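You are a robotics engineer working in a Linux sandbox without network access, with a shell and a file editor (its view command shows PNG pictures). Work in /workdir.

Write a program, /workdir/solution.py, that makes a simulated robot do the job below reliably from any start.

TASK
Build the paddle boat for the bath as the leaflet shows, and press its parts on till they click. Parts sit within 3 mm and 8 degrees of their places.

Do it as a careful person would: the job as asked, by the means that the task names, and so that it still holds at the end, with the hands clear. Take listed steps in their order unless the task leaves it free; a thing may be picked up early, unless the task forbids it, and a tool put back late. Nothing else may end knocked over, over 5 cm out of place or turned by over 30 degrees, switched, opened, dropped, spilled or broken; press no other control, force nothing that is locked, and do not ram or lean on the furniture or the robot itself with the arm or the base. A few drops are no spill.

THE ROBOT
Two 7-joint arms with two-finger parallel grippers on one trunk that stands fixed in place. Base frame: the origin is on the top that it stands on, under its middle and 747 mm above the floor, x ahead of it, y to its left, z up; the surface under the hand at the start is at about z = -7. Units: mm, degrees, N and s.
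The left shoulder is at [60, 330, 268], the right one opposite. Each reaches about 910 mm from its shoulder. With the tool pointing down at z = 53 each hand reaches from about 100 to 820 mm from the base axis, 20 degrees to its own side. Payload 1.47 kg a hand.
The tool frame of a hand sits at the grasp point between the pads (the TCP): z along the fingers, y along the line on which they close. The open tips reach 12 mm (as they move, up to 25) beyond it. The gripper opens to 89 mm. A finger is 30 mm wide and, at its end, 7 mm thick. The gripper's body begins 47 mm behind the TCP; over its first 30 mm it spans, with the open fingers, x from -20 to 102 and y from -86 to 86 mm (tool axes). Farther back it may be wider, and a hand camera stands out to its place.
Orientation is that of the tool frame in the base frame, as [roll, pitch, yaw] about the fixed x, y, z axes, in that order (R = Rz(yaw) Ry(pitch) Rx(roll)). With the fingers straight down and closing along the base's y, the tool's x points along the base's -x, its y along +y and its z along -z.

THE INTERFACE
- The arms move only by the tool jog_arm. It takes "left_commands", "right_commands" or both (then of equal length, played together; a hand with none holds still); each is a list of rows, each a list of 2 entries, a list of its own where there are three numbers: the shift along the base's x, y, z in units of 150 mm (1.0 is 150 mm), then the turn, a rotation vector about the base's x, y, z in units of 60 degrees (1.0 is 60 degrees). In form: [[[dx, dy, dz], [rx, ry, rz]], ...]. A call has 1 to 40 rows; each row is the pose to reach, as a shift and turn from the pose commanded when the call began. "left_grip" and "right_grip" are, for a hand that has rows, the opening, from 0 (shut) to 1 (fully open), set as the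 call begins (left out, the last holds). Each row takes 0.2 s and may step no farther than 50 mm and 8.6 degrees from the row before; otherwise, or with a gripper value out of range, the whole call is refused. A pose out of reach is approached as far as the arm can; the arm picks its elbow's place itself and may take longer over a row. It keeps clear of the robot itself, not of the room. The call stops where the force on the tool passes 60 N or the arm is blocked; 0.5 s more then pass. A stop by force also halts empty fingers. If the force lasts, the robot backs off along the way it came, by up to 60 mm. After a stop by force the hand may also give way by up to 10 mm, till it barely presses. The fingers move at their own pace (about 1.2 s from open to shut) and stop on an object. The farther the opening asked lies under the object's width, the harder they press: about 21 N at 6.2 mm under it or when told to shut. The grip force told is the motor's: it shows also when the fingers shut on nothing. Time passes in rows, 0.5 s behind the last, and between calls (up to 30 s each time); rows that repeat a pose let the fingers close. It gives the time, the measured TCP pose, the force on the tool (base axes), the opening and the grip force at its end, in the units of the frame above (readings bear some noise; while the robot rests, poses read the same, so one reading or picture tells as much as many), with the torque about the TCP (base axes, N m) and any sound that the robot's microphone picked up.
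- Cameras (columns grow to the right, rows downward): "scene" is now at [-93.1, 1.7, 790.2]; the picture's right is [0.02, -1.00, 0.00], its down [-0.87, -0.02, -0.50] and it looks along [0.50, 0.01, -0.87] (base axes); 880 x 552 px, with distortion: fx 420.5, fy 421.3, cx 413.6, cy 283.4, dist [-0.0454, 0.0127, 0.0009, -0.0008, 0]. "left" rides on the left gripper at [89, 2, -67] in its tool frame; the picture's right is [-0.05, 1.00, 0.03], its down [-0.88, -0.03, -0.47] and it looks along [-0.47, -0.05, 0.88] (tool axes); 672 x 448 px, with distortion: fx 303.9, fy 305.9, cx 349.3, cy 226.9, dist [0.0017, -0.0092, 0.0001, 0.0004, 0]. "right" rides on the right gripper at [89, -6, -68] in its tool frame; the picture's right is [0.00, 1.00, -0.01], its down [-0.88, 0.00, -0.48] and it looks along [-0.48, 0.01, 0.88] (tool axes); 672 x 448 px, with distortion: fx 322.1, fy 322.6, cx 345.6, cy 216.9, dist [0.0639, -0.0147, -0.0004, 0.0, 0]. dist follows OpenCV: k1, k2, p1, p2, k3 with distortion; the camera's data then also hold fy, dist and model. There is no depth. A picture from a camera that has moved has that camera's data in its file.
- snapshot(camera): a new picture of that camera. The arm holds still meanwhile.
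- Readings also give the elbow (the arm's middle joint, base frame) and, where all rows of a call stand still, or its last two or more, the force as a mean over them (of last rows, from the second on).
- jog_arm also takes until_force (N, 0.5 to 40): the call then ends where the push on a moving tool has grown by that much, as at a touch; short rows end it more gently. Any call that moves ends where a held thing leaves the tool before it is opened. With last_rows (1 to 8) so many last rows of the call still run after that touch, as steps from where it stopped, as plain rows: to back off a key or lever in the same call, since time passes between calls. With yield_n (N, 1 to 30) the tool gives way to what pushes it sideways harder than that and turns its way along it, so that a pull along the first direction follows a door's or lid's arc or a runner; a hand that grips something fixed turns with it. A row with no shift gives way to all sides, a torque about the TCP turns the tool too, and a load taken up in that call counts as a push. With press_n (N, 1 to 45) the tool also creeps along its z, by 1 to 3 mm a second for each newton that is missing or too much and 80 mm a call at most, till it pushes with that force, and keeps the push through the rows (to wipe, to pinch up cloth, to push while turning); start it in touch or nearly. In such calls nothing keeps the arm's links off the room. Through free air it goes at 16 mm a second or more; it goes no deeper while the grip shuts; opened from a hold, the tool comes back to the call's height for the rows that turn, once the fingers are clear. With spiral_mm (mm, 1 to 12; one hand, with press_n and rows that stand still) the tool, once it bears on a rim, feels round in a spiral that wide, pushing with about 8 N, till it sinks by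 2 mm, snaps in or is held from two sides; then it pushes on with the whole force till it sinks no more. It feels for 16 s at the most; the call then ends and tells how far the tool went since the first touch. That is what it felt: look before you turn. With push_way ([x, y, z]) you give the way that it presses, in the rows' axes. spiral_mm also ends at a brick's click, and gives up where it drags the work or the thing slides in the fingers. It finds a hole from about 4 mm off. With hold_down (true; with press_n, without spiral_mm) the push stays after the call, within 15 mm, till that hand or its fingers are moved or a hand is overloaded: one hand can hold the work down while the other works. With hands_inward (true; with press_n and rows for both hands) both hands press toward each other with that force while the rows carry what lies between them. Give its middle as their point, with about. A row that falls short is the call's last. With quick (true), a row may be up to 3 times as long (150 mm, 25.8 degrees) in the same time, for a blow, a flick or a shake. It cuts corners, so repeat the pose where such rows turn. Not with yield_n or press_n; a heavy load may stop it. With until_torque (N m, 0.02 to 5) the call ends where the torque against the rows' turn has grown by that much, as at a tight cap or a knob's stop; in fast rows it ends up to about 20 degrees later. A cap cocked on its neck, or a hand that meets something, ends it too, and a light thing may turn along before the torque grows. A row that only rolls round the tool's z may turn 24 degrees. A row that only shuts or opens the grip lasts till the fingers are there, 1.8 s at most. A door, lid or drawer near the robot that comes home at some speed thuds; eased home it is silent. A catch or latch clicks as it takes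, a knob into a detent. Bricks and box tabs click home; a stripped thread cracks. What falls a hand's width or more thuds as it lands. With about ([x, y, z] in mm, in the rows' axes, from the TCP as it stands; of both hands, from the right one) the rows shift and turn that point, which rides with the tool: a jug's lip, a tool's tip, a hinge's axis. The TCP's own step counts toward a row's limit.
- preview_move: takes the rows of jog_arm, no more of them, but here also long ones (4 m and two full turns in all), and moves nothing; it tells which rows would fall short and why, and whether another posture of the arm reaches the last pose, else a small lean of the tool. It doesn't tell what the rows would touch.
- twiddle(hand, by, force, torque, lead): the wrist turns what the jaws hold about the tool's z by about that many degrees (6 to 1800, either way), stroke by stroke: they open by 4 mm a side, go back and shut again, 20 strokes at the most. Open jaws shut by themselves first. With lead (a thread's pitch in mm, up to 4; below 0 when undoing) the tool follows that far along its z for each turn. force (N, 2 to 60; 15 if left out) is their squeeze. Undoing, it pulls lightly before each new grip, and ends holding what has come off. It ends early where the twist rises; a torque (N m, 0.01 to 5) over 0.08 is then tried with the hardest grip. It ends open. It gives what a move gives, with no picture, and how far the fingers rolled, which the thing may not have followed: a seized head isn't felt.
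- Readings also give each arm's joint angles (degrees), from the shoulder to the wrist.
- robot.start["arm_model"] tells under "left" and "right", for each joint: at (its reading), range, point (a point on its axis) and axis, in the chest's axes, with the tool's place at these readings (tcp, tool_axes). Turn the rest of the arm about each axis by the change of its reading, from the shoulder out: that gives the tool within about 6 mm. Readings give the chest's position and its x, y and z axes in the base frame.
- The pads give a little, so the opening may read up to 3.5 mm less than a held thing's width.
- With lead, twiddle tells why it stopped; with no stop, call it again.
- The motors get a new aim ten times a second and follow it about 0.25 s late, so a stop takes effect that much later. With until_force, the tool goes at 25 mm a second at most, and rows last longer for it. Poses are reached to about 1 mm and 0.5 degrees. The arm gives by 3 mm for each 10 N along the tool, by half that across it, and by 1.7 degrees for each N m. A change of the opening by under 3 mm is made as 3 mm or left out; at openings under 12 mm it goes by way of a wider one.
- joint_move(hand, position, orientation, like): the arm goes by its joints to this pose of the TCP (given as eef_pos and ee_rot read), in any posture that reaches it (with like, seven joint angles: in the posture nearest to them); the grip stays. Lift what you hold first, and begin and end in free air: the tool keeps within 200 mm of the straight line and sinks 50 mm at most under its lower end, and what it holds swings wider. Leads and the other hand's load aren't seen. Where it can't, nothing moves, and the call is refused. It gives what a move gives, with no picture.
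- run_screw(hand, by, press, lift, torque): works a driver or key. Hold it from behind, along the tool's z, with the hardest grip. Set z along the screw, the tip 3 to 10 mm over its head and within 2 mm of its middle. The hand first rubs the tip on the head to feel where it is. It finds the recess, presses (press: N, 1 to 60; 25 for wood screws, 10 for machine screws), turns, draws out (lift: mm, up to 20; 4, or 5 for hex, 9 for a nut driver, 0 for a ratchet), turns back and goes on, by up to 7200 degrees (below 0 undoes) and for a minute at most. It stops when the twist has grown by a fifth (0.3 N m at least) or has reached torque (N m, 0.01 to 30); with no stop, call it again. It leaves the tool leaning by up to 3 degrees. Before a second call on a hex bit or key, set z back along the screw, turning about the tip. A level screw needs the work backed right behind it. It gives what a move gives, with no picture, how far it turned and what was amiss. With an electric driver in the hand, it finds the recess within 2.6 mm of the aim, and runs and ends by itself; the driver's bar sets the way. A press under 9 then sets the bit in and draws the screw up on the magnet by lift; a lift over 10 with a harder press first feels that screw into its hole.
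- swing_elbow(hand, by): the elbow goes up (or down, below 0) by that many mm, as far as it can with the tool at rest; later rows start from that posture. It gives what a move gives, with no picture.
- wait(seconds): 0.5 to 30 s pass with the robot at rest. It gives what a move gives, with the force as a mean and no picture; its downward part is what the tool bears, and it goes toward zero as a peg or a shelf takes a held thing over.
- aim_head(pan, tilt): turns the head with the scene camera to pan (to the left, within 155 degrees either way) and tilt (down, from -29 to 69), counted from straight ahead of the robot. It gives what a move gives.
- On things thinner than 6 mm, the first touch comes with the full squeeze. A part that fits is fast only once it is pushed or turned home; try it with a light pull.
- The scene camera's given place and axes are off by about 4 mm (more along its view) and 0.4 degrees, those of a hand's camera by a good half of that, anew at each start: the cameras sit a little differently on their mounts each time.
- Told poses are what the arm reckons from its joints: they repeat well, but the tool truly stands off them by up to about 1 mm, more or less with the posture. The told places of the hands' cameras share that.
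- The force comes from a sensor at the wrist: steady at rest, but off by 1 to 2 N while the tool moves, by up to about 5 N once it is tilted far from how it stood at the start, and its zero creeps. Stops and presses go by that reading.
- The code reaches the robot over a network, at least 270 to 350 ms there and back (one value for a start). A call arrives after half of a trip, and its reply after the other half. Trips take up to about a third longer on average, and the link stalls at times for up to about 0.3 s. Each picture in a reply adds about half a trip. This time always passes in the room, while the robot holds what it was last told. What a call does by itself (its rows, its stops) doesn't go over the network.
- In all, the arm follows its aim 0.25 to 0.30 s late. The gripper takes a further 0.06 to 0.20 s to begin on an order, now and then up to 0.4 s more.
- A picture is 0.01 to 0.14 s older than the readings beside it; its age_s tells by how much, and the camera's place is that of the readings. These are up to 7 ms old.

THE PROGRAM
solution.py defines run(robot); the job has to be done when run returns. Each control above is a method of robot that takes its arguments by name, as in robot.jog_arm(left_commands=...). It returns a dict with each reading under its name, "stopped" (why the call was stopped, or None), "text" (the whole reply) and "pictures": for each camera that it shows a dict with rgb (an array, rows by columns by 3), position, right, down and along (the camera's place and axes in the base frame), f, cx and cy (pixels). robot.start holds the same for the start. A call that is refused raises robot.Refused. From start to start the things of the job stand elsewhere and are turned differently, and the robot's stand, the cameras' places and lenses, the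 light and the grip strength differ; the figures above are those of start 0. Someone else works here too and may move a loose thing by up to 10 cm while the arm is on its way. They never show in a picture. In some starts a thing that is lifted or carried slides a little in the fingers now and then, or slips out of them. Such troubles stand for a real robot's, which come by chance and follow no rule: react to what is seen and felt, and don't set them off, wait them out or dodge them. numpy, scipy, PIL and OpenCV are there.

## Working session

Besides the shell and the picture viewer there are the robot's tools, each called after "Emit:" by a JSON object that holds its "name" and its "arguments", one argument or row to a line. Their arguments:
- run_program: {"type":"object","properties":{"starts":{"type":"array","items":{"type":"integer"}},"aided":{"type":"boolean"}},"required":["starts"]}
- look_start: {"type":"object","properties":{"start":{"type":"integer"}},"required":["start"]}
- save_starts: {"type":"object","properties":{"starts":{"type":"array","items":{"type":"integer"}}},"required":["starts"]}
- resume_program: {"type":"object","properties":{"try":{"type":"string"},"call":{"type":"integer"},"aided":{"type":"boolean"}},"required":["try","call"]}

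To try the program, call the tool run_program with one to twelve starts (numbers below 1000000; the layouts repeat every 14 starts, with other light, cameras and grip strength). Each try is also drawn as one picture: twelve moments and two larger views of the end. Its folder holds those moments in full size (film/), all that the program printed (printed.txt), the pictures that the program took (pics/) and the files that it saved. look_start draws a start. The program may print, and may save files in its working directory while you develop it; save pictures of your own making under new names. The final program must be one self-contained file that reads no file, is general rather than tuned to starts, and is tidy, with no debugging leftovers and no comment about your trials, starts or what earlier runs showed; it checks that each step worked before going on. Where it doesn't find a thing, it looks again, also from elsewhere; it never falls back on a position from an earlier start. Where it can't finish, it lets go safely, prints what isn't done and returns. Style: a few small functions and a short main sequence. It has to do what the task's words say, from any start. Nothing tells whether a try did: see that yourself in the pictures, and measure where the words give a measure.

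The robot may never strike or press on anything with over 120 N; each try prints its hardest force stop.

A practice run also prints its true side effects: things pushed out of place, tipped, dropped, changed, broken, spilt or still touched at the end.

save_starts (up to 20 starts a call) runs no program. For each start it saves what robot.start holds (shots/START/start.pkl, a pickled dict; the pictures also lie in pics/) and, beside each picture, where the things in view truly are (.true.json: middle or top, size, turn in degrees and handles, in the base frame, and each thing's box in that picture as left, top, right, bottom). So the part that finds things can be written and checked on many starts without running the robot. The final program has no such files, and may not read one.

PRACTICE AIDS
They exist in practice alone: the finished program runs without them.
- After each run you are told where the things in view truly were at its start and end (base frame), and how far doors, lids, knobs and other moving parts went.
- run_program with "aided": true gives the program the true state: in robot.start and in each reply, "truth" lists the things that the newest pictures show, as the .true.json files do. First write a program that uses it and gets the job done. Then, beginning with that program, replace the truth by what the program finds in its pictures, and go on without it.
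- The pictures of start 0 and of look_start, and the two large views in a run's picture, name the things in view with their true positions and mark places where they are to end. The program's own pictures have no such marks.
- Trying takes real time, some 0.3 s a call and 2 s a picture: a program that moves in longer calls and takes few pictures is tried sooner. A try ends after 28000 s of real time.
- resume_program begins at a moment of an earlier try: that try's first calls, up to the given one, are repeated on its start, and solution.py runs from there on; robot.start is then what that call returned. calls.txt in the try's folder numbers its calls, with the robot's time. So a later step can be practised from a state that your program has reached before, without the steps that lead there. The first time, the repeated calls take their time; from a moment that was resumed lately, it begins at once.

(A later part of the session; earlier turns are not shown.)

```bash
cd /workdir; cat src/d_views.py src/e_finding.py src/f_arm.py
```

```text
# ---------------------------------------------------------------- pictures and edge fitting

class View:
    """An undistorted picture with its camera's pose and the things that may hide others in it."""

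    def __init__(self, picture):
        self.matrix = np.array([[picture["f"], 0, picture["cx"]],
                                [0, picture.get("fy", picture["f"]), picture["cy"]], [0, 0, 1.0]])
        self.size = np.array(picture["rgb"].shape[1::-1])
        maps = cv2.initUndistortRectifyMap(self.matrix, np.array(picture.get("dist", [0.0] * 5), float),
                                           None, self.matrix, tuple(self.size), cv2.CV_32F)
        self.rgb = cv2.remap(np.ascontiguousarray(picture["rgb"]), *maps, cv2.INTER_CUBIC,
                             borderMode=cv2.BORDER_REPLICATE)
        self.lab = cv2.GaussianBlur(cv2.cvtColor(np.float32(self.rgb) / 255, cv2.COLOR_RGB2Lab), (0, 0), 0.6)
        self.camera = pose(picture["position"])
        axes = np.c_[picture["right"], picture["down"], picture["along"]]
        self.camera[:3, :3] = Rotation.from_matrix(axes).as_matrix()
        self.open, self.fingers, self.robot = np.ones(self.rgb.shape[:2], bool), [], []
        self.colours = self.odd = self.edges = self.hand = self.tool = None

    @property
    def eye(self):
        return self.camera[:3, 3]

    def project(self, points):
        """Pixels and depths."""
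        local = (points - self.eye) @ self.camera[:3, :3] @ self.matrix.T
        depth = np.maximum(local[..., 2], 1.0)
        return local[..., :2] / depth[..., None], depth

    def read(self, image, pixels, *layer):
        at = np.clip(np.rint(pixels), 0, self.size - 1).astype(int)
        return image[(*layer, at[..., 1], at[..., 0])]

    def cover(self, bodies):
        """Leaves out the parts of the picture that some convex bodies hide."""
        self.open = np.ones(self.rgb.shape[:2], bool)
        for pixels, depth in map(self.project, bodies):
            if depth.min() > 10:
                cv2.fillConvexPoly(self.open.view(np.uint8), cv2.convexHull(np.int32(pixels)), 0)

    def shows(self, pixels):
        return ((pixels > 4) & (pixels < self.size - 5)).all(-1) & self.read(self.open, pixels)


def hidden(eye, points, things):
    """Which points lie behind one of the (shape, pose) pairs."""
    out = np.zeros(len(points), bool)
    for shape, at in things:
        origin = apply(inverse(at), eye)
        rays = apply(inverse(at), points) - origin
        near = norm(np.cross(unit(rays), shape.middle - origin), axis=1) < shape.radius
        rays = np.float32(rays[near] - 1.5 * unit(rays[near]))
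        faces = shape.faces - origin
        offset = (faces[:, 0] * shape.normals).sum(1)
        front = offset < -1e-6
        behind = rays @ np.float32(shape.normals[front] / offset[front, None]).T > 1
        for k in range(3):
            behind &= rays @ np.float32(unit(np.cross(faces[front, k], faces[front, k - 1]))).T > 0
        out[near] |= behind.any(1)
    return out


def outline(view, shape, at, others=(), most=4000, silhouette=False):
    """The edge points of a shape that show in a view, their normals in the picture, and their weights."""
    facing = np.einsum("nkj,nj->nk", shape.edge_sides, unit(apply(inverse(at), view.eye) - shape.edge))
    rim = facing[:, 0] * facing[:, 1] < 0
    i = np.flatnonzero(rim | ((facing.min(1) > 0.15) & (shape.edge_sharp | shape.edge_marked)))
    stride = 1 + len(i) // most
    i = i[::stride]
    bulge = unit(shape.edge_sides[i].sum(1))
    seen = view.shows(view.project(apply(at, shape.edge[i]))[0])
    probes = apply(at, shape.edge[i] + 0.2 * bulge)[seen]
    seen[seen] = ~hidden(view.eye, probes + silhouette * (probes - view.eye), [(shape, at), *others])
    i, bulge = i[seen], bulge[seen]
    pixels = view.project(apply(at, shape.edge[i]))[0]
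    run = view.project(apply(at, shape.edge[i] + shape.edge_run[i]))[0] - pixels
    outward = view.project(apply(at, shape.edge[i] + bulge))[0] - pixels
    across = run[:, ::-1] * [1, -1]
    normals = unit(np.where((rim & ~shape.edge_sharp)[i, None], outward, across))
    normals *= np.where((normals * outward).sum(1) < 0, -1, 1)[:, None]
    weights = stride * shape.edge_length[i] * np.abs((across * normals).sum(1))
    return shape.edge[i], normals, weights * np.where((rim | shape.edge_marked)[i], 1, 0.2)


def find_edges(view, pixels, normals, span):
    """For each pixel, how far along its normal the likeliest edge lies, and how clear it is (0 to 1)."""
    steps = np.arange(-span - 1, span + 1.01, 0.5)
    line = pixels[:, None] + steps[:, None] * normals[:, None]
    along = (normals[:, ::-1] * [1, -1])[:, None]
    strips = [cv2.remap(view.lab, np.float32(line + k * along), None, cv2.INTER_CUBIC,
                        borderMode=cv2.BORDER_REPLICATE) for k in (-1, 0, 1)]
    mean = sum(strips) / 3
    slope = norm(mean[:, 2:] - mean[:, :-2], axis=2)
    sideways = norm(strips[2] - strips[0], axis=2)[:, 2:-2] / 2
    before, here, after = slope[:, :-2], slope[:, 1:-1], slope[:, 2:]
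    clear = here ** 2 / (here ** 2 + 9) * ((here >= before) & (here > after) & (sideways < 0.6 * here))
    best = np.arange(len(line)), (clear * here ** 0.3 * np.exp(-(steps[2:-2] / span) ** 2)).argmax(1)
    bend = np.minimum(before[best] + after[best] - 2 * here[best], -1e-6)
    return steps[2:-2][best[1]] + np.clip((before[best] - after[best]) / bend / 4, -0.25, 0.25), clear[best]


def fit(views, shape, at, doubt, others=(), spans=(6, 4, 2.5, 2), frame=None, focus=None, silhouette=False):
    """Moves a shape till its edges lie on those of the views; gives its pose and the share that agree.

    doubt: how far it may be off, as shift (3), turn (3) and size (in percent) in the given frame.
    focus: a point of the shape around which the edges count most.
    """
    frame = pose(apply(at, shape.middle)) if frame is None else frame
    local, free = inverse(frame) @ at, np.flatnonzero(doubt)
    basis = np.eye(7)[free] * np.array(doubt, float)[free, None]

    def placed(x):
        v = x @ basis
        return frame @ pose(v[:3], v[3:6]) @ np.diag([1 + v[6] / 100] * 3 + [1]) @ local

    def misses(x):
        now = placed(x)
        return np.concatenate([(v.project(apply(now, p))[0] * n).sum(1) - aim for v, p, n, aim in pairs])

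    x = np.zeros(len(free))
    for span in spans:
        pairs, weights, clarity = [], [], []
        for view in views:
            points, normals, weight = outline(view, shape, placed(x), others, silhouette=silhouette)
            if len(points) > 8:
                pixels = view.project(apply(placed(x), points))[0]
                offset, clear = find_edges(view, pixels, normals, span)
                pairs.append((view, points, normals, (pixels * normals).sum(1) + offset))
                weights.append(weight if focus is None else weight / (1 + ((points - focus) ** 2).sum(1) / 900))
                clarity.append(clear)
        if not pairs:
            return at, 0.0
        weights, clarity = np.concatenate(weights), np.concatenate(clarity)
        for _ in range(4):
            miss = misses(x)
            slopes = np.array([(misses(x + d) - miss) / 1e-3 for d in np.eye(len(x)) * 1e-3])
            trust = 0.3 * weights * clarity / (1 + (miss / (0.35 * span)) ** 2) ** 2
            x = x - np.linalg.solve((slopes * trust) @ slopes.T + np.eye(len(x)), (slopes * trust) @ miss + x)
    return placed(x), np.average(clarity * np.exp(-misses(x) ** 2 / 1.5), weights=weights + 1e-9)


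# ---------------------------------------------------------------- finding things

BOARD_TINT = np.array([0.92, 1.0, 0.95])
MAP_X, MAP_Y = np.arange(-40, 1080, 4), np.arange(-900, 900, 4)


def within(value, low, high, soft):
    return np.clip(np.minimum(value - low, high - value) / soft + 0.5, 0, 1)


def board_tint(views, middle):
    """The board's colour in one camera: the least red of the dull colours round a point on it."""
    points = middle + grid(range(-200, 201, 8), range(-200, 201, 8), [0])
    seen = [(view, view.project(points)[0]) for view in views]
    rgb = np.concatenate([view.read(cv2.blur(view.rgb, (5, 5)), at[view.shows(at)]) for view, at in seen]) + 1.0
    rgb = rgb[(rgb.min(1) > 0.65 * rgb.max(1)) & (rgb.min(1) > 45) & (rgb.max(1) < 245)]
    if len(rgb) < 300:
        return BOARD_TINT
    rgb = rgb[np.argsort(rgb[:, 0] / rgb[:, 1:].mean(1))[len(rgb) // 10:len(rgb) // 2]]
    return np.median(rgb / rgb[:, 1:2], axis=0)


def classify(view, tint):
    """Gives a view its maps of the kit's colours and of edges in eight directions."""
    rgb = np.float32((cv2.GaussianBlur(view.rgb, (0, 0), 0.8) + 1.0) / tint)
    hue, sat, value = cv2.split(cv2.cvtColor(rgb * np.float32(BOARD_TINT), cv2.COLOR_RGB2HSV))
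    hue = (hue + 60) % 360 - 60
    board = within(np.ptp(np.log(cv2.blur(rgb, (5, 5))), axis=2), -1, 0.1, 0.04) * (value > 35) * view.open
    value /= np.median(value[board > 0.5]) if board.mean() > 0.05 else 0.7 * np.median(value)
    warm = (hue > 10) & (hue < 55) & (sat > 0.15)
    vivid = within(sat, 0.35, 2, 0.15)
    if warm.mean() > 0.08:
        vivid *= within(np.hypot((hue - np.median(hue[warm])) / 7, (sat - np.median(sat[warm])) / 0.13), 1, 99, 0.6)
    pale = within(sat, -1, 0.17, 0.08)
    view.colours = np.uint8(255 * np.array([
        within(hue, 197, 245, 10) * within(sat, 0.2, 2, 0.1), within(hue, -30, 19, 8) * within(sat, 0.3, 2, 0.15),
        within(hue, 11, 38, 6) * vivid, within(hue, 37, 68, 6) * vivid,
        within(hue, 80, 140, 10) * within(sat, 0.22, 2, 0.1), pale * within(value, 1.2, 9, 0.3),
        pale * np.maximum(within(value, 1.12, 1.9, 0.2), 0.7 - 0.3 * board),
        within(value, -1, 0.55, 0.3) * within(sat * value, -1, 0.12, 0.08), board * within(value, 0.4, 1.5, 0.2)]))
    ground = cv2.resize(cv2.medianBlur(view.rgb[::4, ::4].copy(), 31), tuple(view.size))
    contrast = ((view.lab - cv2.cvtColor(np.float32(ground) / 255, cv2.COLOR_RGB2Lab)) ** 2) @ [1, 3, 3]
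    view.odd = np.float16(contrast / (contrast + 400))
    across, down = (cv2.Sobel(view.lab, -1, *order, scale=1 / 8) for order in ((1, 0), (0, 1)))
    slopes = np.array([((np.float32(c) * across + np.float32(s) * down) ** 2).sum(2)
                       for c, s in circle(np.arange(8) * 22.5)])
    edges = np.uint8(255 * slopes / (slopes + 4 * np.roll(slopes, 4, 0) + 12))
    view.edges = np.array([cv2.dilate(layer, np.ones((3, 3))) for layer in edges])


def plan_view(views, images, z):
    """The mean of one image for each view, as seen from straight above the level z."""
    points, total, weight = grid(MAP_X, MAP_Y, [z]), 0, 1e-3
    for view, image in zip(views, images):
        pixels = view.project(points)[0]
        trust = view.shows(pixels) * (300 / norm(points - view.eye, axis=1)) ** 3
        total, weight = total + trust * view.read(image, pixels) / 255, weight + trust
    return (total / weight).reshape(len(MAP_X), -1)


def blobs(views, shape, z):
    """Places where a patch of a shape's colours stands out, by itself or against the ground, and how clearly."""
    colours = np.flatnonzero(np.bincount(shape.skin_colours)[:BOARD] > 0.08 * len(shape.skin))
    size, masks = shape.radius / 4, [view.colours[colours].max(0) for view in views]
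    odd = plan_view(views, [mask * (view.odd if size < 20 else 1) for view, mask in zip(views, masks)], z)
    peaks = np.array([ndimage.gaussian_filter(shown, size / 3) - ndimage.gaussian_filter(shown, size)
                      for shown in (ndimage.grey_closing(np.sqrt(odd), 6), plan_view(views, masks, z))])
    window = int(min(size, 7)) * 2 + 1
    k, i, j = np.nonzero((peaks == ndimage.maximum_filter(peaks, (1, window, window))) & (peaks > 0.04))
    return np.c_[MAP_X[i], MAP_Y[j], np.full(len(i), z)], peaks[k, i, j]


def spread_out(spots, costs, count, distance):
    """The indices of the cheapest few spots that lie some distance apart."""
    for _ in range(count):
        if np.isfinite(costs).any():
            yield (i := np.argmin(costs))
            costs = np.where(norm(spots - spots[i], axis=1) < distance, np.inf, costs)


def colour_share(view, shape, at, offsets, others=()):
    """For some offsets in the picture, how much of a shape's visible skin has its colour."""
    points = apply(at, shape.skin)
    facing = (shape.skin_normals @ at[:3, :3].T * unit(view.eye - points)).sum(1)
    rarity = np.bincount(shape.skin_colours)[shape.skin_colours] ** -0.5
    i = draw_by_weight(facing * (facing > 0.3) * (shape.skin_colours != ANY) * rarity, 48)
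    i = i[view.shows(view.project(points[i])[0]) & ~hidden(view.eye, points[i], [(shape, at), *others])]
    hits = view.read(view.colours, view.project(points[i])[0] + offsets[:, None], shape.skin_colours[i])
    return (hits.sum(1) / 255 + 0.5) / (len(i) + 1)


def edge_share(view, shape, at, offsets):
    """For some offsets in the picture, how much of a shape's outline lies near like edges."""
    points, normals, weights = outline(view, shape, at, most=90)
    way = np.rint(np.arctan2(normals[:, 1], normals[:, 0]) * 8 / np.pi).astype(int) % 8
    hits = view.read(view.edges, view.project(apply(at, points))[0] + offsets[:, None], way)
    return hits @ weights / (255 * weights.sum() + 1)


def resting(shape, turned, place):
    """The pose in which a shape, turned so, rests with its middle over a place."""
    corners, middle = apply(turned, shape.corners), apply(turned, shape.middle)
    return pose(place - np.array([*middle[:2], corners[:, 2].min()])) @ turned


def guesses(views, part, rests, place, levels):
    """The likeliest few poses of a part that rests near a place, on one of some levels."""
    shape, found = part.shape, []
    steps = np.linspace(-1, 1, 17) * (8 + 0.45 * shape.radius)
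    shifts = grid(steps, steps, np.subtract(levels, levels[0]))
    for tilt, roll in rests:
        turn = 360 if tilt % 180 and (roll or part.name != "wheel") else part.kind.turn
        for yaw in np.arange(0, turn or 1, np.clip(450 // shape.radius, 5, 15)):
            at = resting(shape, yawed(yaw) @ pose(turn=(0, tilt, 0)) @ yawed(roll), [*place[:2], levels[0]])
            middle, score = apply(at, shape.middle), 0
            for view in views:
                offsets = view.project(middle + shifts)[0] - view.project(middle)[0]
                score += edge_share(view, shape, at, offsets) * (0.3 + colour_share(view, shape, at, offsets))
            found.append((score.max(), pose(shifts[score.argmax()]) @ at))
    found.sort(key=lambda pair: -pair[0])
    distinct = []
    for score, at in found:
        if score > 0.8 * found[0][0] and len(distinct) < 4 and all(apart(at, other)[1] > 25 for other in distinct):
            distinct.append(at)
    return distinct


# A match: the share of a shape's outline that some views bear out, that share weighed by how much
# outline there is, and the pose.
Match = namedtuple("Match", "share proof at")
NO_MATCH, SURE = Match(0, 0, None), 0.55


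def best_match(matches, by="share"):
    return max(matches, key=lambda match: getattr(match, by), default=NO_MATCH)


def refine(views, shape, at, others, doubt=(4, 4, 2, 6, 6, 8, 0), favour=1.0, **options):
    """Fits a shape and tells how well its edges and colours agree."""
    at, share = fit(views, shape, at, doubt, others, **options)
    lengths = [outline(view, shape, at, others)[2].sum() for view in views]
    colours = [colour_share(view, shape, at, np.zeros((1, 2)), others)[0] for view in views]
    share *= np.interp(np.dot(colours, lengths) / max(sum(lengths), 60), [0.1, 0.5, 1], [0, 0.9, 1])
    return Match(share, favour * share * np.sqrt(sum(lengths)), at)


def best_views(views, point, radius, others, count=3):
    """The nearest views that show most of a disc round a point."""
    probes = point + 0.7 * radius * unit(grid([-1, 0, 1], [-1, 0, 1], [0]))
    shown = [np.mean(view.shows(view.project(probes)[0]) & ~hidden(view.eye, probes, others)) for view in views]
    worth = [share ** 2 / norm(view.eye - point) for view, share in zip(views, shown)]
    return [views[i] for i in np.argsort(worth)[::-1] if shown[i] > 0.4][:count]


# ---------------------------------------------------------------- arm and gripper models

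class Arm:
    """Kinematics of one arm, for many postures (in degrees) at once."""

    def __init__(self, model, chest):
        self.zero = np.array(model["at"], float)
        self.low, self.high = np.array(model["range"], float).T + [[5], [-5]]
        self.points = apply(chest, model["point"])
        self.axes = unit(model["axis"]) @ chest[:3, :3].T
        self.tool = pose(model["tcp"])
        self.tool[:3, :3] = Rotation.from_matrix(np.transpose(model["tool_axes"])).as_matrix()
        self.tool = chest @ self.tool
        self.shoulder = self.points[0]

    def forward(self, postures):
        """Tool poses, and the places and axes of the joints."""
        angles = np.radians(np.atleast_2d(postures) - self.zero)[..., None, None]
        turn, shift = np.tile(np.eye(3), (len(angles), 1, 1)), 0
        points, axes = [], []
        for k, (point, axis) in enumerate(zip(self.points, self.axes)):
            points.append(turn @ point + shift)
            axes.append(turn @ axis)
            spin = np.cross(np.eye(3), axis)
            turn = turn @ (np.eye(3) + np.sin(angles[:, k]) * spin + (1 - np.cos(angles[:, k])) * (spin @ spin))
            shift = points[-1] - turn @ point
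        tools = np.tile(np.eye(4), (len(angles), 1, 1))
        tools[:, :3, :3], tools[:, :3, 3] = turn, shift
        return tools @ self.tool, np.stack(points, 1), np.stack(axes, 1)

    def first_guess(self, tools, swivel):
        """Postures that face the given tool poses."""
        out = tools[:, :3, 3] - 200 * tools[:, :3, 2] - self.shoulder
        postures = np.tile([0.0, 15, swivel, 110, 0, 55, 0], (len(tools), 1))
        postures[:, 0] = np.degrees(np.arctan2(out[:, 1], out[:, 0])) * np.sign(self.axes[0, 2])
        now, _, axes = self.forward(postures)
        rest = Rotation.from_matrix(tools[:, :3, :3] @ now[:, :3, :3].transpose(0, 2, 1)).as_quat()
        postures[:, 6] = np.degrees(2 * np.arctan2((rest[:, :3] * axes[:, 6]).sum(1), rest[:, 3]))
        return postures

    def solve(self, tools, postures=None, swivel=0):
        """Postures for some tool poses, near given ones or with the elbow up, and by how much they miss."""
        fresh = postures is None
        postures = self.first_guess(tools, swivel) if fresh else np.array(np.atleast_2d(postures), float)
        ease = np.array([1, 1, 0.15, 1, 1, 1, 1])
        for damping in np.geomspace(80, 4, 22 if fresh else 10):
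            now, points, axes = self.forward(postures)
            twist = np.cross(now[:, :3, :3], tools[:, :3, :3], axis=1).sum(2) / 2
            miss = np.c_[tools[:, :3, 3] - now[:, :3, 3], 300 * twist]
            slopes = np.dstack([np.cross(axes, now[:, None, :3, 3] - points), 300 * axes]) * ease[:, None]
            pull = np.linalg.solve(slopes.transpose(0, 2, 1) @ slopes + damping ** 2 * np.eye(6), miss[..., None])
            postures += np.clip(np.degrees(slopes @ pull)[..., 0] * ease, -25, 25)
            if fresh:
                postures[:, 6] = (postures[:, 6] + 180) % 360 - 180
            postures[:, :6] = np.clip(postures, self.low, self.high)[:, :6]
        beyond = np.abs(postures - np.clip(postures, self.low, self.high)).max(1)
        return postures, norm(miss, axis=1) + 5 * beyond

    def balls(self, postures, width):
        """Balls (x, y, z, radius) that cover the arm: the column's four first, the gripper's seven last."""
        tools, points, axes = self.forward(postures)
        shoulder, _, upper, elbow, wrist, _, flange = points.transpose(1, 0, 2)
        forearm = axes[:, 4] * ((wrist - elbow) * axes[:, 4]).sum(1, keepdims=True)
        knob = flange - axes[:, 6] * ((flange - wrist) * axes[:, 6]).sum(1, keepdims=True)
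        balls = [(shoulder - k * UP, 64) for k in (240, 160, 80, 0)]
        balls += [(shoulder + k * axes[:, 1], 74) for k in (-55, 55)]
        balls += [(shoulder + k * (upper - shoulder), 70) for k in (0.3, 0.55, 0.8)]
        balls += [(elbow + k * axes[:, 3], 60) for k in (-50, 50)]
        balls += [(wrist - k * forearm, 56) for k in (0.8, 0.6, 0.4, 0.2)]
        balls += [(wrist, 68), (knob, 52), ((knob + flange) / 2, 50), (flange, 48)]
        gripper = [(0, 0, -120, 70), (0, 0, -60, 65), (85, 0, -80, 50)]
        gripper += [(0, side * width / 2, z, 35 - z) for z in (-20, 10) for side in (-1, 1)]
        balls += [(tools[:, :3] @ [x, y, z, 1], radius) for x, y, z, radius in gripper]
        return np.stack([np.c_[at, np.full(len(at), radius)] for at, radius in balls], 1)

    def drawn_back(self, tools):
        """Tool poses drawn back so that fingers which are under a part or at an arm's foot can go straight up."""
        at_foot = norm(np.abs(tools[..., :2, 3]) - np.abs(self.shoulder[:2]), axis=-1) < 145
        out = tools.copy()
        out[..., 3] -= tools[..., 2] * np.maximum(16 * np.abs(tools[..., 2, 1]), 45 * at_foot)[..., None]
        return out

    def strain(self, postures):
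        """A cost that grows toward the joints' limits, behind the post, a stretched elbow and a straight wrist."""
        slack = np.minimum(postures - self.low, self.high - postures)
        inward, elbow, wrist = postures[:, [0, 3, 5]].T
        return (20 * np.exp(-np.maximum(slack, 0) / 6).sum(1) + 0.03 * np.abs(postures[:, [2, 4]]).sum(1)
                + 0.1 * np.maximum(inward - 100, 0) ** 2 + 0.02 * np.maximum(50 - elbow, 0) ** 2
                + 4 * np.exp(-(wrist / 10) ** 2))


def fingertip(width):
    """How far the fingers reach beyond the TCP at some opening."""
    return np.sqrt(55 ** 2 - (width / 2 - 9) ** 2) - 30


def hand_boxes(width, opening):
    """Boxes (lower and upper corners) round the half y > 0 of a hand whose jaws move between two widths."""
    inner, outer, tip = width / 2, opening / 2, fingertip(min(max(18, width), opening))
    return np.array([[(-15.5, inner, tip - 18), (15.5, outer + 7.5, tip)],
                     [(-15.5, inner, tip - 36), (15.5, outer + 11, tip - 18)],
                     [(-15.5, inner, tip - 50), (15.5, outer + 22, tip - 36)],
                     [(-18, inner, -77), (18, outer + 42, tip - 50)],
                     [(-22, 0, -77), (22, 52, -47)],
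                     [(-43, 0, -160), (43, 57, -77)],
                     [(-59, 0, -160), (-43, 30, -98)],
                     [(0, 0, -112), (108, 30, -52)]])


def box_corners(boxes):
    """The corners of some boxes and of their mirror images."""
    corners = boxes[:, :1] + grid([0, 1], [0, 1], [0, 1]) * (boxes[:, 1:] - boxes[:, :1])
    return np.r_[corners, corners * [1, -1, 1]]


def box_points(boxes):
    """Points all over some boxes and their mirror images, closer together on small ones."""
    points = []
    for low, high in boxes:
        counts = np.ceil((high - low) / np.clip((high - low).max() / 6, 4, 12)).astype(int) + 1
        shares = grid(*(np.linspace(0, 1, count) for count in counts))
        points.append(low + shares[(shares[:, 0] % 1 == 0) | (shares[:, 2] == 1)] * (high - low))
    return np.concatenate(points + [half * [1, -1, 1] for half in points])


def finger_plate(width, tip, corner, near, far):
    plate = block(width, tip + 40, [(0, -abs(far - near) / 2), (0, abs(far - near) / 2)], BLACK, corner, y=tip / 2 - 20)
    return moved(plate, (0.3, (near + far) / 2, -1.8), (90, 0, 0))


FULL_OPENING, PAD_GIVE = 88.8, 0.6
OPEN_FINGERS = Shape([finger_plate(width, tip, corner, side * near, side * far) for side in (-1, 1)
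                      for width, tip, corner, near, far in
                      ((29, 12.3, 2.4, 44.4, 46.1), (30.7, 13, 2.2, 46.1, 51.6), (30.7, -3.9, 0.3, 51.6, 52.3))])
```

```bash
cd /workdir; cat src/g_hand.py src/h_bench.py src/i_moving.py
```

```text
# ---------------------------------------------------------------- the robot

class Hand:
    """One arm with its gripper and camera. The readings are shared with the other hand."""

    def __init__(self, robot, name, readings):
        self.robot, self.name, self.readings = robot, name, readings
        chest = pose(readings["chest position"])
        chest[:3, :3] = np.transpose(readings["chest axes"])
        self.arm = Arm(readings["arm_model"][name], chest)
        self.told_mount = self.mount = inverse(self.tool) @ View(readings["pictures"][name]).camera
        self.tint, self.clicked = BOARD_TINT, False
        self.other = self.held = self.grasp = None

    def read(self, what):
        return np.array(self.readings[f"{self.name}_{what}"], float)

    @property
    def tool(self):
        return pose(self.read("eef_pos"), Rotation.from_euler("xyz", self.read("ee_rot"), True).as_rotvec(True))

    @property
    def posture(self):
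        return self.read("joint angles")

    @property
    def width(self):
        return float(self.read("gripper_width"))

    @property
    def force(self):
        return self.read("wrist_force")

    def call(self, control, **arguments):
        try:
            reply = getattr(self.robot, control)(**arguments)
        except self.robot.Refused as refusal:
            raise Failed(str(refusal)) from refusal
        self.readings.update(reply)
        for sound in str(reply.get("heard")).split(", "):
            self.clicked = {"snap": True, "pop": False}.get(sound, self.clicked)
        return reply["stopped"]

    def jog(self, shift=(0, 0, 0), turn=(0, 0, 0), step=25, opening=None, **options):
        """A straight move from the commanded pose, by so many mm a row."""
        count = int(np.clip(np.ceil(max(norm(shift) / step, norm(turn) / 6)), 1, 40))
        whole = np.array([np.divide(shift, 150), np.divide(turn, 60)])
        options[f"{self.name}_commands"] = [(whole * (k + 1) / count).tolist() for k in range(count)]
        if opening is not None:
            options[f"{self.name}_grip"] = float(np.clip(opening / FULL_OPENING, 0, 1))
        return self.call("jog_arm", **options)

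    def glide(self, target, **options):
        return self.jog(*between(self.tool, target), **options)

    def swing(self, posture):
        """A move by the joints or, if that is refused, along the same way in straight pieces."""
        tools = self.arm.forward(np.linspace(self.posture, posture, 7)[1:])[0]
        angles = Rotation.from_matrix(tools[-1, :3, :3]).as_euler("xyz", True)
        try:
            stopped = self.call("joint_move", hand=self.name, position=tools[-1, :3, 3].tolist(),
                                orientation=angles.tolist(), like=posture.tolist())
        except Failed:
            stopped = any(self.glide(tool) or max(apart(self.tool, tool)) > 15 for tool in tools)
        if stopped:
            raise Failed(f"the {self.name} arm is held up")

    def picture(self):
        view = View(self.robot.snapshot(camera=self.name)["pictures"][self.name])
        view.hand, view.tool = self, view.camera @ inverse(self.told_mount)
        own, other = (hand_boxes(hand.width, hand.width) + [[-1], [1]] for hand in (self, self.other))
        balls = np.r_[self.arm.balls(self.posture, 0)[0, :9], self.other.arm.balls(self.other.posture, 0)[0, :-7]]
        view.fingers = apply(view.tool, box_corners(own[:3]))
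        view.robot = [*view.fingers, *apply(self.other.tool, box_corners(other)),
                      *(ball[:3] + ball[3] * unit(grid(*[[-1, 0, 1]] * 3)) for ball in balls)]
        return self.develop(view)

    def develop(self, view):
        """Applies what is known of the camera to one of its views, and leaves the robot out of it."""
        view.camera = view.tool @ self.mount
        view.cover(view.robot)
        classify(view, self.tint)
        return view

    def calibrate(self, views):
        """Learns where the camera really sits from the open fingers, which stay sharp in a blend of views."""
        blend = copy.copy(views[0])
        blend.camera, blend.lab = self.told_mount, np.mean([view.lab for view in views], axis=0)
        blend.cover([grid([-18, 18], [-70, 70], [-42, -24])])
        fits = [fit([blend], OPEN_FINGERS, pose(shift), (4, 4, 4, 0, 0, 0, 0), spans=(12, 8, 5, 3, 2, 2),
                    silhouette=True) for shift in grid([-3, 3], [-4, 0, 4], [-3, 3])]
        at, share = max(fits, key=lambda pair: pair[1])
        if share > 0.5:
            self.mount = inverse(at) @ self.told_mount


# ---------------------------------------------------------------- what stands where

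UNSEEN_HEIGHT = 240
POST = [(0, 0, z, 58 if z < 60 else 46) for z in range(0, 850, 20)] + [(45, 0, 85, 40), (45, 0, 110, 40)]


class Part:
    def __init__(self, name, step=None):
        self.name, self.step, self.kind = name, step, KINDS[name]
        self.shape, self.at = Shape(SOLIDS[name]), None
        self.mounted = self.tumbled = False

    @property
    def middle(self):
        return apply(self.at, self.shape.middle)

    def imagined(self, at):
        twin = copy.copy(self)
        twin.at = at
        return twin


class Bench:
    """The hands and all that is known of the things on the table."""

    def __init__(self, robot):
        readings = dict(robot.start)
        self.robot, self.hands = robot, [Hand(robot, name, readings) for name in HANDS]
        self.hands[0].other, self.hands[1].other = self.hands[::-1]
        self.parts = [Part("hull")] + [Part(step.name, step) for step in STEPS]
        self.hull, self.scale = self.parts[0], 1.0
        self.board = self.leaflet = None
        self.random, self.restless = np.random.default_rng(0), 0

    def seat(self, part):
        return self.hull.at @ pose(np.multiply(part.step.place, self.scale))

    def joined(self):
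        return [part for part in self.parts if part.mounted and not part.step.drop]

    def boat(self):
        """The hull with all that has clicked onto it, as one part."""
        boat = self.hull.imagined(self.hull.at)
        fitted = [moved(solid, part.step.place) for part in self.joined() for solid in SOLIDS[part.name]]
        boat.shape = Shape(SOLIDS["hull"] + fitted, self.scale)
        return boat

    def move_boat(self, at):
        """Notes a new pose for the hull and what is on it; one that is scaled resizes the kit."""
        growth = norm(at[:3, 0])
        at = at @ np.diag([1 / growth] * 3 + [1])
        self.scale *= growth
        for part in self.parts:
            if abs(growth - 1) > 1e-6:
                part.shape = Shape(SOLIDS[part.name], self.scale)
            if part.mounted:
                part.at = at @ inverse(self.hull.at) @ part.at
        self.hull.at = at

    def placed(self, without=()):
        return [part for part in self.parts if part.at is not None and part not in without]

    def loose(self):
        return [part for part in self.placed([self.hull]) if not part.mounted]

    def things(self, without=()):
        """Shapes and poses of all that may hide something."""
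        leaflet = [] if self.leaflet is None else [(LEAFLET, self.leaflet)]
        return [(part.shape, part.at) for part in self.placed(without)] + leaflet

    def inside_board(self, points):
        """How far some points lie within the board's edges."""
        return (BOARD_SIZE[:2] / 2 - np.abs(apply(inverse(self.board), points)[..., :2])).min(-1)

    def ground(self, points, margin=0):
        return self.board[2, 3] - BOARD_SIZE[2] * (self.inside_board(points) < -margin)

    def over_boat(self, places):
        """Whether some places are above the hull's deck."""
        x, y, z = apply(inverse(self.hull.at), places).T / self.scale
        return (np.abs(x) < 130) & (np.abs(y) < 45) & (z > 38)

    def levels(self, place):
        """The heights on which a part near a place may rest."""
        ground = np.unique([self.ground(place, margin) for margin in (-30, 30)])
        return place[2] - np.array([25, 17, 9]) if self.over_boat(place) else ground

    def grounded(self, shape, at):
        """A pose raised or lowered onto the board or the table, if the shape nearly rests on one."""
        corners = apply(at, shape.corners)
        rise = min(((self.ground(corners, margin) - corners[:, 2]).max() for margin in (-20, -6, 0, 8)), key=abs)
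        return pose(UP * rise * (rise > -4)) @ at

    def likelihood(self, places):
        """How likely a loose part is to lie at some places: near the board and not in or behind something."""
        along, behind, height = apply(inverse(self.leaflet), places).T
        free = ((behind < 10) | (np.abs(along) > 215)) & ((height < 30) | self.over_boat(places))
        for base in [np.zeros(3)] + [hand.arm.shoulder for hand in self.hands]:
            free &= np.maximum(places[:, 0] - base[0], np.abs(places[:, 1] - base[1])) > (75 if base.any() else 60)
        for part in self.placed():
            free &= ~part.shape.holds(apply(inverse(part.at), places), 4)
        return free * np.exp(np.minimum(self.inside_board(places), 0) / 250)

    def taken(self, part, at):
        """Whether a part in some pose would be inside another one."""
        skin = apply(at, part.shape.skin)
        beside = [part, self.hull] if self.over_boat(skin.mean(0)) else [part]
        return any(shape.holds(apply(inverse(there), skin)).mean() > 0.2 for shape, there in self.things(beside))

    def obstacles(self, without=()):
        """Points with radii that cover the parts, the leaflet, the table past the board and the head's post."""
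        points = [np.insert(apply(part.at, part.shape.skin[::16]), 3, 0, 1) for part in self.placed(without)]
        if self.leaflet is not None:
            sheet = grid(np.linspace(-210, 210, 29), np.linspace(0, 300, 21), [-9])
            stand = grid(np.linspace(-200, 200, 15), range(30, 190, 25), [-8])
            clutter = apply(self.leaflet, grid(range(510, 720, 50), range(-440, 70, 50), [20]))
            clutter = clutter[cdist(clutter, [part.middle for part in self.placed()]).min(1) > 85]
            points += [np.c_[apply(self.leaflet @ pose(turn=(60, 0, 0)), sheet), 15 + sheet[:, 1] / 15],
                       np.insert(apply(self.leaflet, stand), 3, 22, 1), np.insert(clutter, 3, 40, 1)]
        return np.concatenate([POST, *points])


class Space:
    """What one arm has to keep clear of: for its hand, maps of heights that are widened by some margins."""

    CORNER, SIZE, MARGINS = np.array([-300, -1000]), (1400, 2000), (0, 1, 2, 3, 5, 12)

    def __init__(self, bench, hand, other_posture, without=()):
        self.arm, self.floor = hand.arm, UNSEEN_HEIGHT + 40 if bench.leaflet is None else 50
        self.balls, self.other_arm = bench.obstacles(without), hand.other.arm.balls(other_posture, hand.other.width)[0]
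        self.column = self.arm.balls(hand.posture, 0)[0, :4]
        self.feet = np.array([(*(each.arm.shoulder - 200 * UP), 81) for each in bench.hands])
        heights = self.height_map(bench, np.r_[self.balls, self.column, self.other_arm[:4]], without)
        self.maps = [cv2.dilate(heights, cv2.getStructuringElement(cv2.MORPH_ELLIPSE, (2 * margin + 1,) * 2))
                     for margin in self.MARGINS]

    def cells(self, x, y):
        return tuple(np.int32(np.clip(v - low + 0.5, 0, size - 1)) for v, low, size in
                     zip((x, y), np.float32(self.CORNER), self.SIZE))

    def height_map(self, bench, balls, without):
        heights = np.zeros(self.SIZE, np.float32)
        if bench.board is not None:
            corners = apply(bench.board, (BOARD_SIZE / 2 + 3) * [(1, 1, 0), (1, -1, 0), (-1, -1, 0), (-1, 1, 0)])
            heights += bench.board[2, 3] - BOARD_SIZE[2]
            cv2.fillConvexPoly(heights, np.c_[self.cells(*corners.T[:2])[::-1]], bench.board[2, 3])
        for x, y, z, radius in sorted(balls[balls[:, 3] > 0], key=lambda ball: ball[2] + ball[3]):
            cv2.circle(heights, self.cells(x, y)[::-1], int(radius), z + radius, -1)
        for part in bench.placed(without):
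            x, y, z = np.float32(apply(part.at, part.shape.dust)).T
            np.maximum.at(heights, self.cells(x, y), z)
        return heights

    def hand_gaps(self, tools, points, levels=slice(None)):
        """For each tool pose, how high some points of the hand stay above each of some maps."""
        gaps, points = [], np.float32(np.insert(points, 3, 1, 1).T)
        for some in np.array_split(np.float32(tools), len(tools) // 200 + 1):
            rows, columns = self.cells(some[:, 0] @ points, some[:, 1] @ points)
            cells, z = rows * self.SIZE[1] + columns, some[:, 2] @ points
            gaps.append([(z - heights.take(cells)).min(1) for heights in self.maps[levels]])
        return np.hstack(gaps).T

    def link_gaps(self, postures, width):
        """For each posture, how far the links stay from things and the table, and the arm from the robot."""
        def gap(a, b):
            return (cdist(a[:, :3], b[:, :3]) - a[:, 3:] - b[:, 3]).min()

        return np.array([(gap(own[:-7], self.balls), (own[:-7, 2] - own[:-7, 3]).min(),
                          gap(own, self.other_arm), gap(own[-7:-4], self.column), gap(own[-2:], self.feet))
                         for own in self.arm.balls(postures, width)[:, 6:]]).reshape(-1, 5)

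    def leeway(self, postures, width, load=(), tight=False):
        """By how much a hand with its load and the links exceed the distances that they keep on their way."""
        tools, points = self.arm.forward(postures)[0], np.array([*box_points(hand_boxes(width, width)), *load])
        return np.c_[self.hand_gaps(tools, points, slice(1, 4 if tight else None, 2)) - 15,
                     self.link_gaps(postures, width) - 12,
                     (tools[:, 2, :3] @ points.T).min(1) + tools[:, 2, 3] - self.floor]


# ---------------------------------------------------------------- getting about

PARKED = np.array([-40.0, -30, 0, 130, 0, 60, 0])
JOINT_SWEEP = np.array([1, 1, 0.6, 0.8, 0.45, 0.45, 0.2])
LONGEST_SWING = [60] * 6 + [170]
DOWN = pose(turn=(0, 180, 0))


def least(options):
    """Of some tuples that begin with a cost, the one that costs least."""
    return min(options, key=lambda option: option[0])


def cheapest(costs, extra, batch):
    """The index with about the least sum of its cost and of an extra cost that is dear to compute, and that sum."""
    best, lowest, order = 0, np.inf, np.argsort(costs)
    for k, start in enumerate(range(0, len(order), batch)):
        some = order[start:start + batch]
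        some = some[costs[some] < lowest * 0.98 ** k]
        if not len(some):
            break
        totals = costs[some] + extra(some)
        if totals.min() < lowest:
            best, lowest = some[totals.argmin()], totals.min()
    return best, lowest


def route(bench, hand, goal, tight=False):
    """Postures that lead to a goal, each in a straight line of the joints from the last and clear of all.

    Near either end, the way may be as narrow as it is at that end. A tight way takes more detours and less room.
    """
    arm, space = hand.arm, Space(bench, hand, hand.other.posture)
    load = apply(inverse(hand.grasp), hand.held.shape.skin) if hand.held else ()
    swivel = (goal - hand.posture) * np.eye(7)[0]
    ends = np.array([hand.posture, goal, (hand.posture + goal) / 2, hand.posture + swivel, goal - swivel])
    raised = [arm.solve(pose(UP * z) @ arm.forward(ends)[0], ends)[0] for z in (40, 110, 210, 320)]
    folded = np.where([1, 0, 0, 0, 0, 0, 1], ends, PARKED)
    scattered = ends[:2] + bench.random.uniform(-12, 12, (12 * tight, 2, 7)) / JOINT_SWEEP
    stops = np.r_[ends, np.clip(np.concatenate([*raised, folded, *scattered]), arm.low, arm.high)]
    at_ends, places = space.leeway(ends[:2], hand.width, load, tight), arm.forward(ends[:2])[0][:, :3, 3]

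    def shortfall(a, b):
        way = np.linspace(stops[a], stops[b], int(np.abs((stops[a] - stops[b]) * JOINT_SWEEP).max()) + 3)
        near_end = cdist(arm.forward(way)[0][:, :3, 3], places) < (240 if tight else 80)
        allowed = (near_end[..., None] * (at_ends - 3)).min(1, initial=0)
        return (allowed - space.leeway(way, hand.width, load, tight)).max()

    lengths, checked = cdist(stops * JOINT_SWEEP, stops * JOINT_SWEEP) + 25, set()
    while (before := dijkstra(lengths, indices=0, return_predecessors=True)[1])[1] >= 0:
        path = [1]
        while path[0]:
            path.insert(0, before[path[0]])
        legs = set(itertools.pairwise(path)) - checked
        if not legs:
            return stops[path]
        checked |= legs
        for leg in legs:
            short = shortfall(*leg)
            lengths[leg] = (lengths[leg] + 1000 * (short > 0)) * (short < 9)
    if tight:
        raise Failed(f"no free way for the {hand.name} arm")
    return route(bench, hand, goal, True)


def travel(bench, hand, goal):
    if np.abs(goal - hand.posture).max() < 0.5:
        return
    for start, stop in itertools.pairwise(route(bench, hand, goal)):
        for posture in np.linspace(start, stop, int(np.max(np.abs(stop - start) / LONGEST_SWING)) + 2)[1:]:
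            hand.swing(posture)


def park(bench, hand):
    if np.abs(hand.posture - PARKED).max() > 10:
        travel(bench, hand, PARKED)


def viewpoint(bench, hand, point, distance, unlike):
    """The best posture from which a hand's camera sees a point, and its cost."""
    yaw, tilt, farther = grid(range(0, 360, 20), [-10, 8, 28, 48, 66], [1, 1.3, 1.8]).T
    tools = np.array([pose(point) @ yawed(a) @ DOWN @ pose(turn=(0, t, 0)) @
                      pose(-apply(hand.mount, UP * distance * k)) for a, t, k in zip(yaw, tilt, farther)])
    postures, miss = hand.arm.solve(tools)
    cameras = tools @ hand.mount
    costs = ((tilt - 28) / 14) ** 2 + 50 * (farther - 1) + hand.arm.strain(postures)
    costs += 0.15 * norm((postures - hand.posture) * JOINT_SWEEP, axis=1)
    for eye in unlike:
        costs += 40 * np.exp(-(norm(unit(point - eye) - cameras[:, :3, 2], axis=1) / (0.3 + len(unlike) / 10)) ** 2)
    clear = (Space(bench, hand, PARKED).leeway(postures, hand.width) > 10).all(1)
    screens = [(shape, at) for shape, at in bench.things() if norm(apply(at, shape.middle) - point) > 20]
    best, cost = cheapest(np.where((miss < 1) & clear, costs, np.inf),
                          lambda some: [30 * hidden(eye, point[None], screens)[0] for eye in cameras[some, :3, 3]], 8)
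    return cost, hand, postures[best]


def look_at(bench, point, distance, hands=None, unlike=()):
    """A picture of a point, by the hand that gets there best, and from another side than some eyes."""
    cost, hand, posture = least(viewpoint(bench, hand, point, distance, unlike) for hand in hands or bench.hands)
    if cost == np.inf:
        raise Failed("no place to look from")
    park(bench, hand.other)
    travel(bench, hand, posture)
    return hand.picture()


def look_round(bench, point, distance, count):
    views = []
    for _ in range(count):
        views.append(look_at(bench, point, distance, unlike=[view.eye for view in views]))
    return views
```

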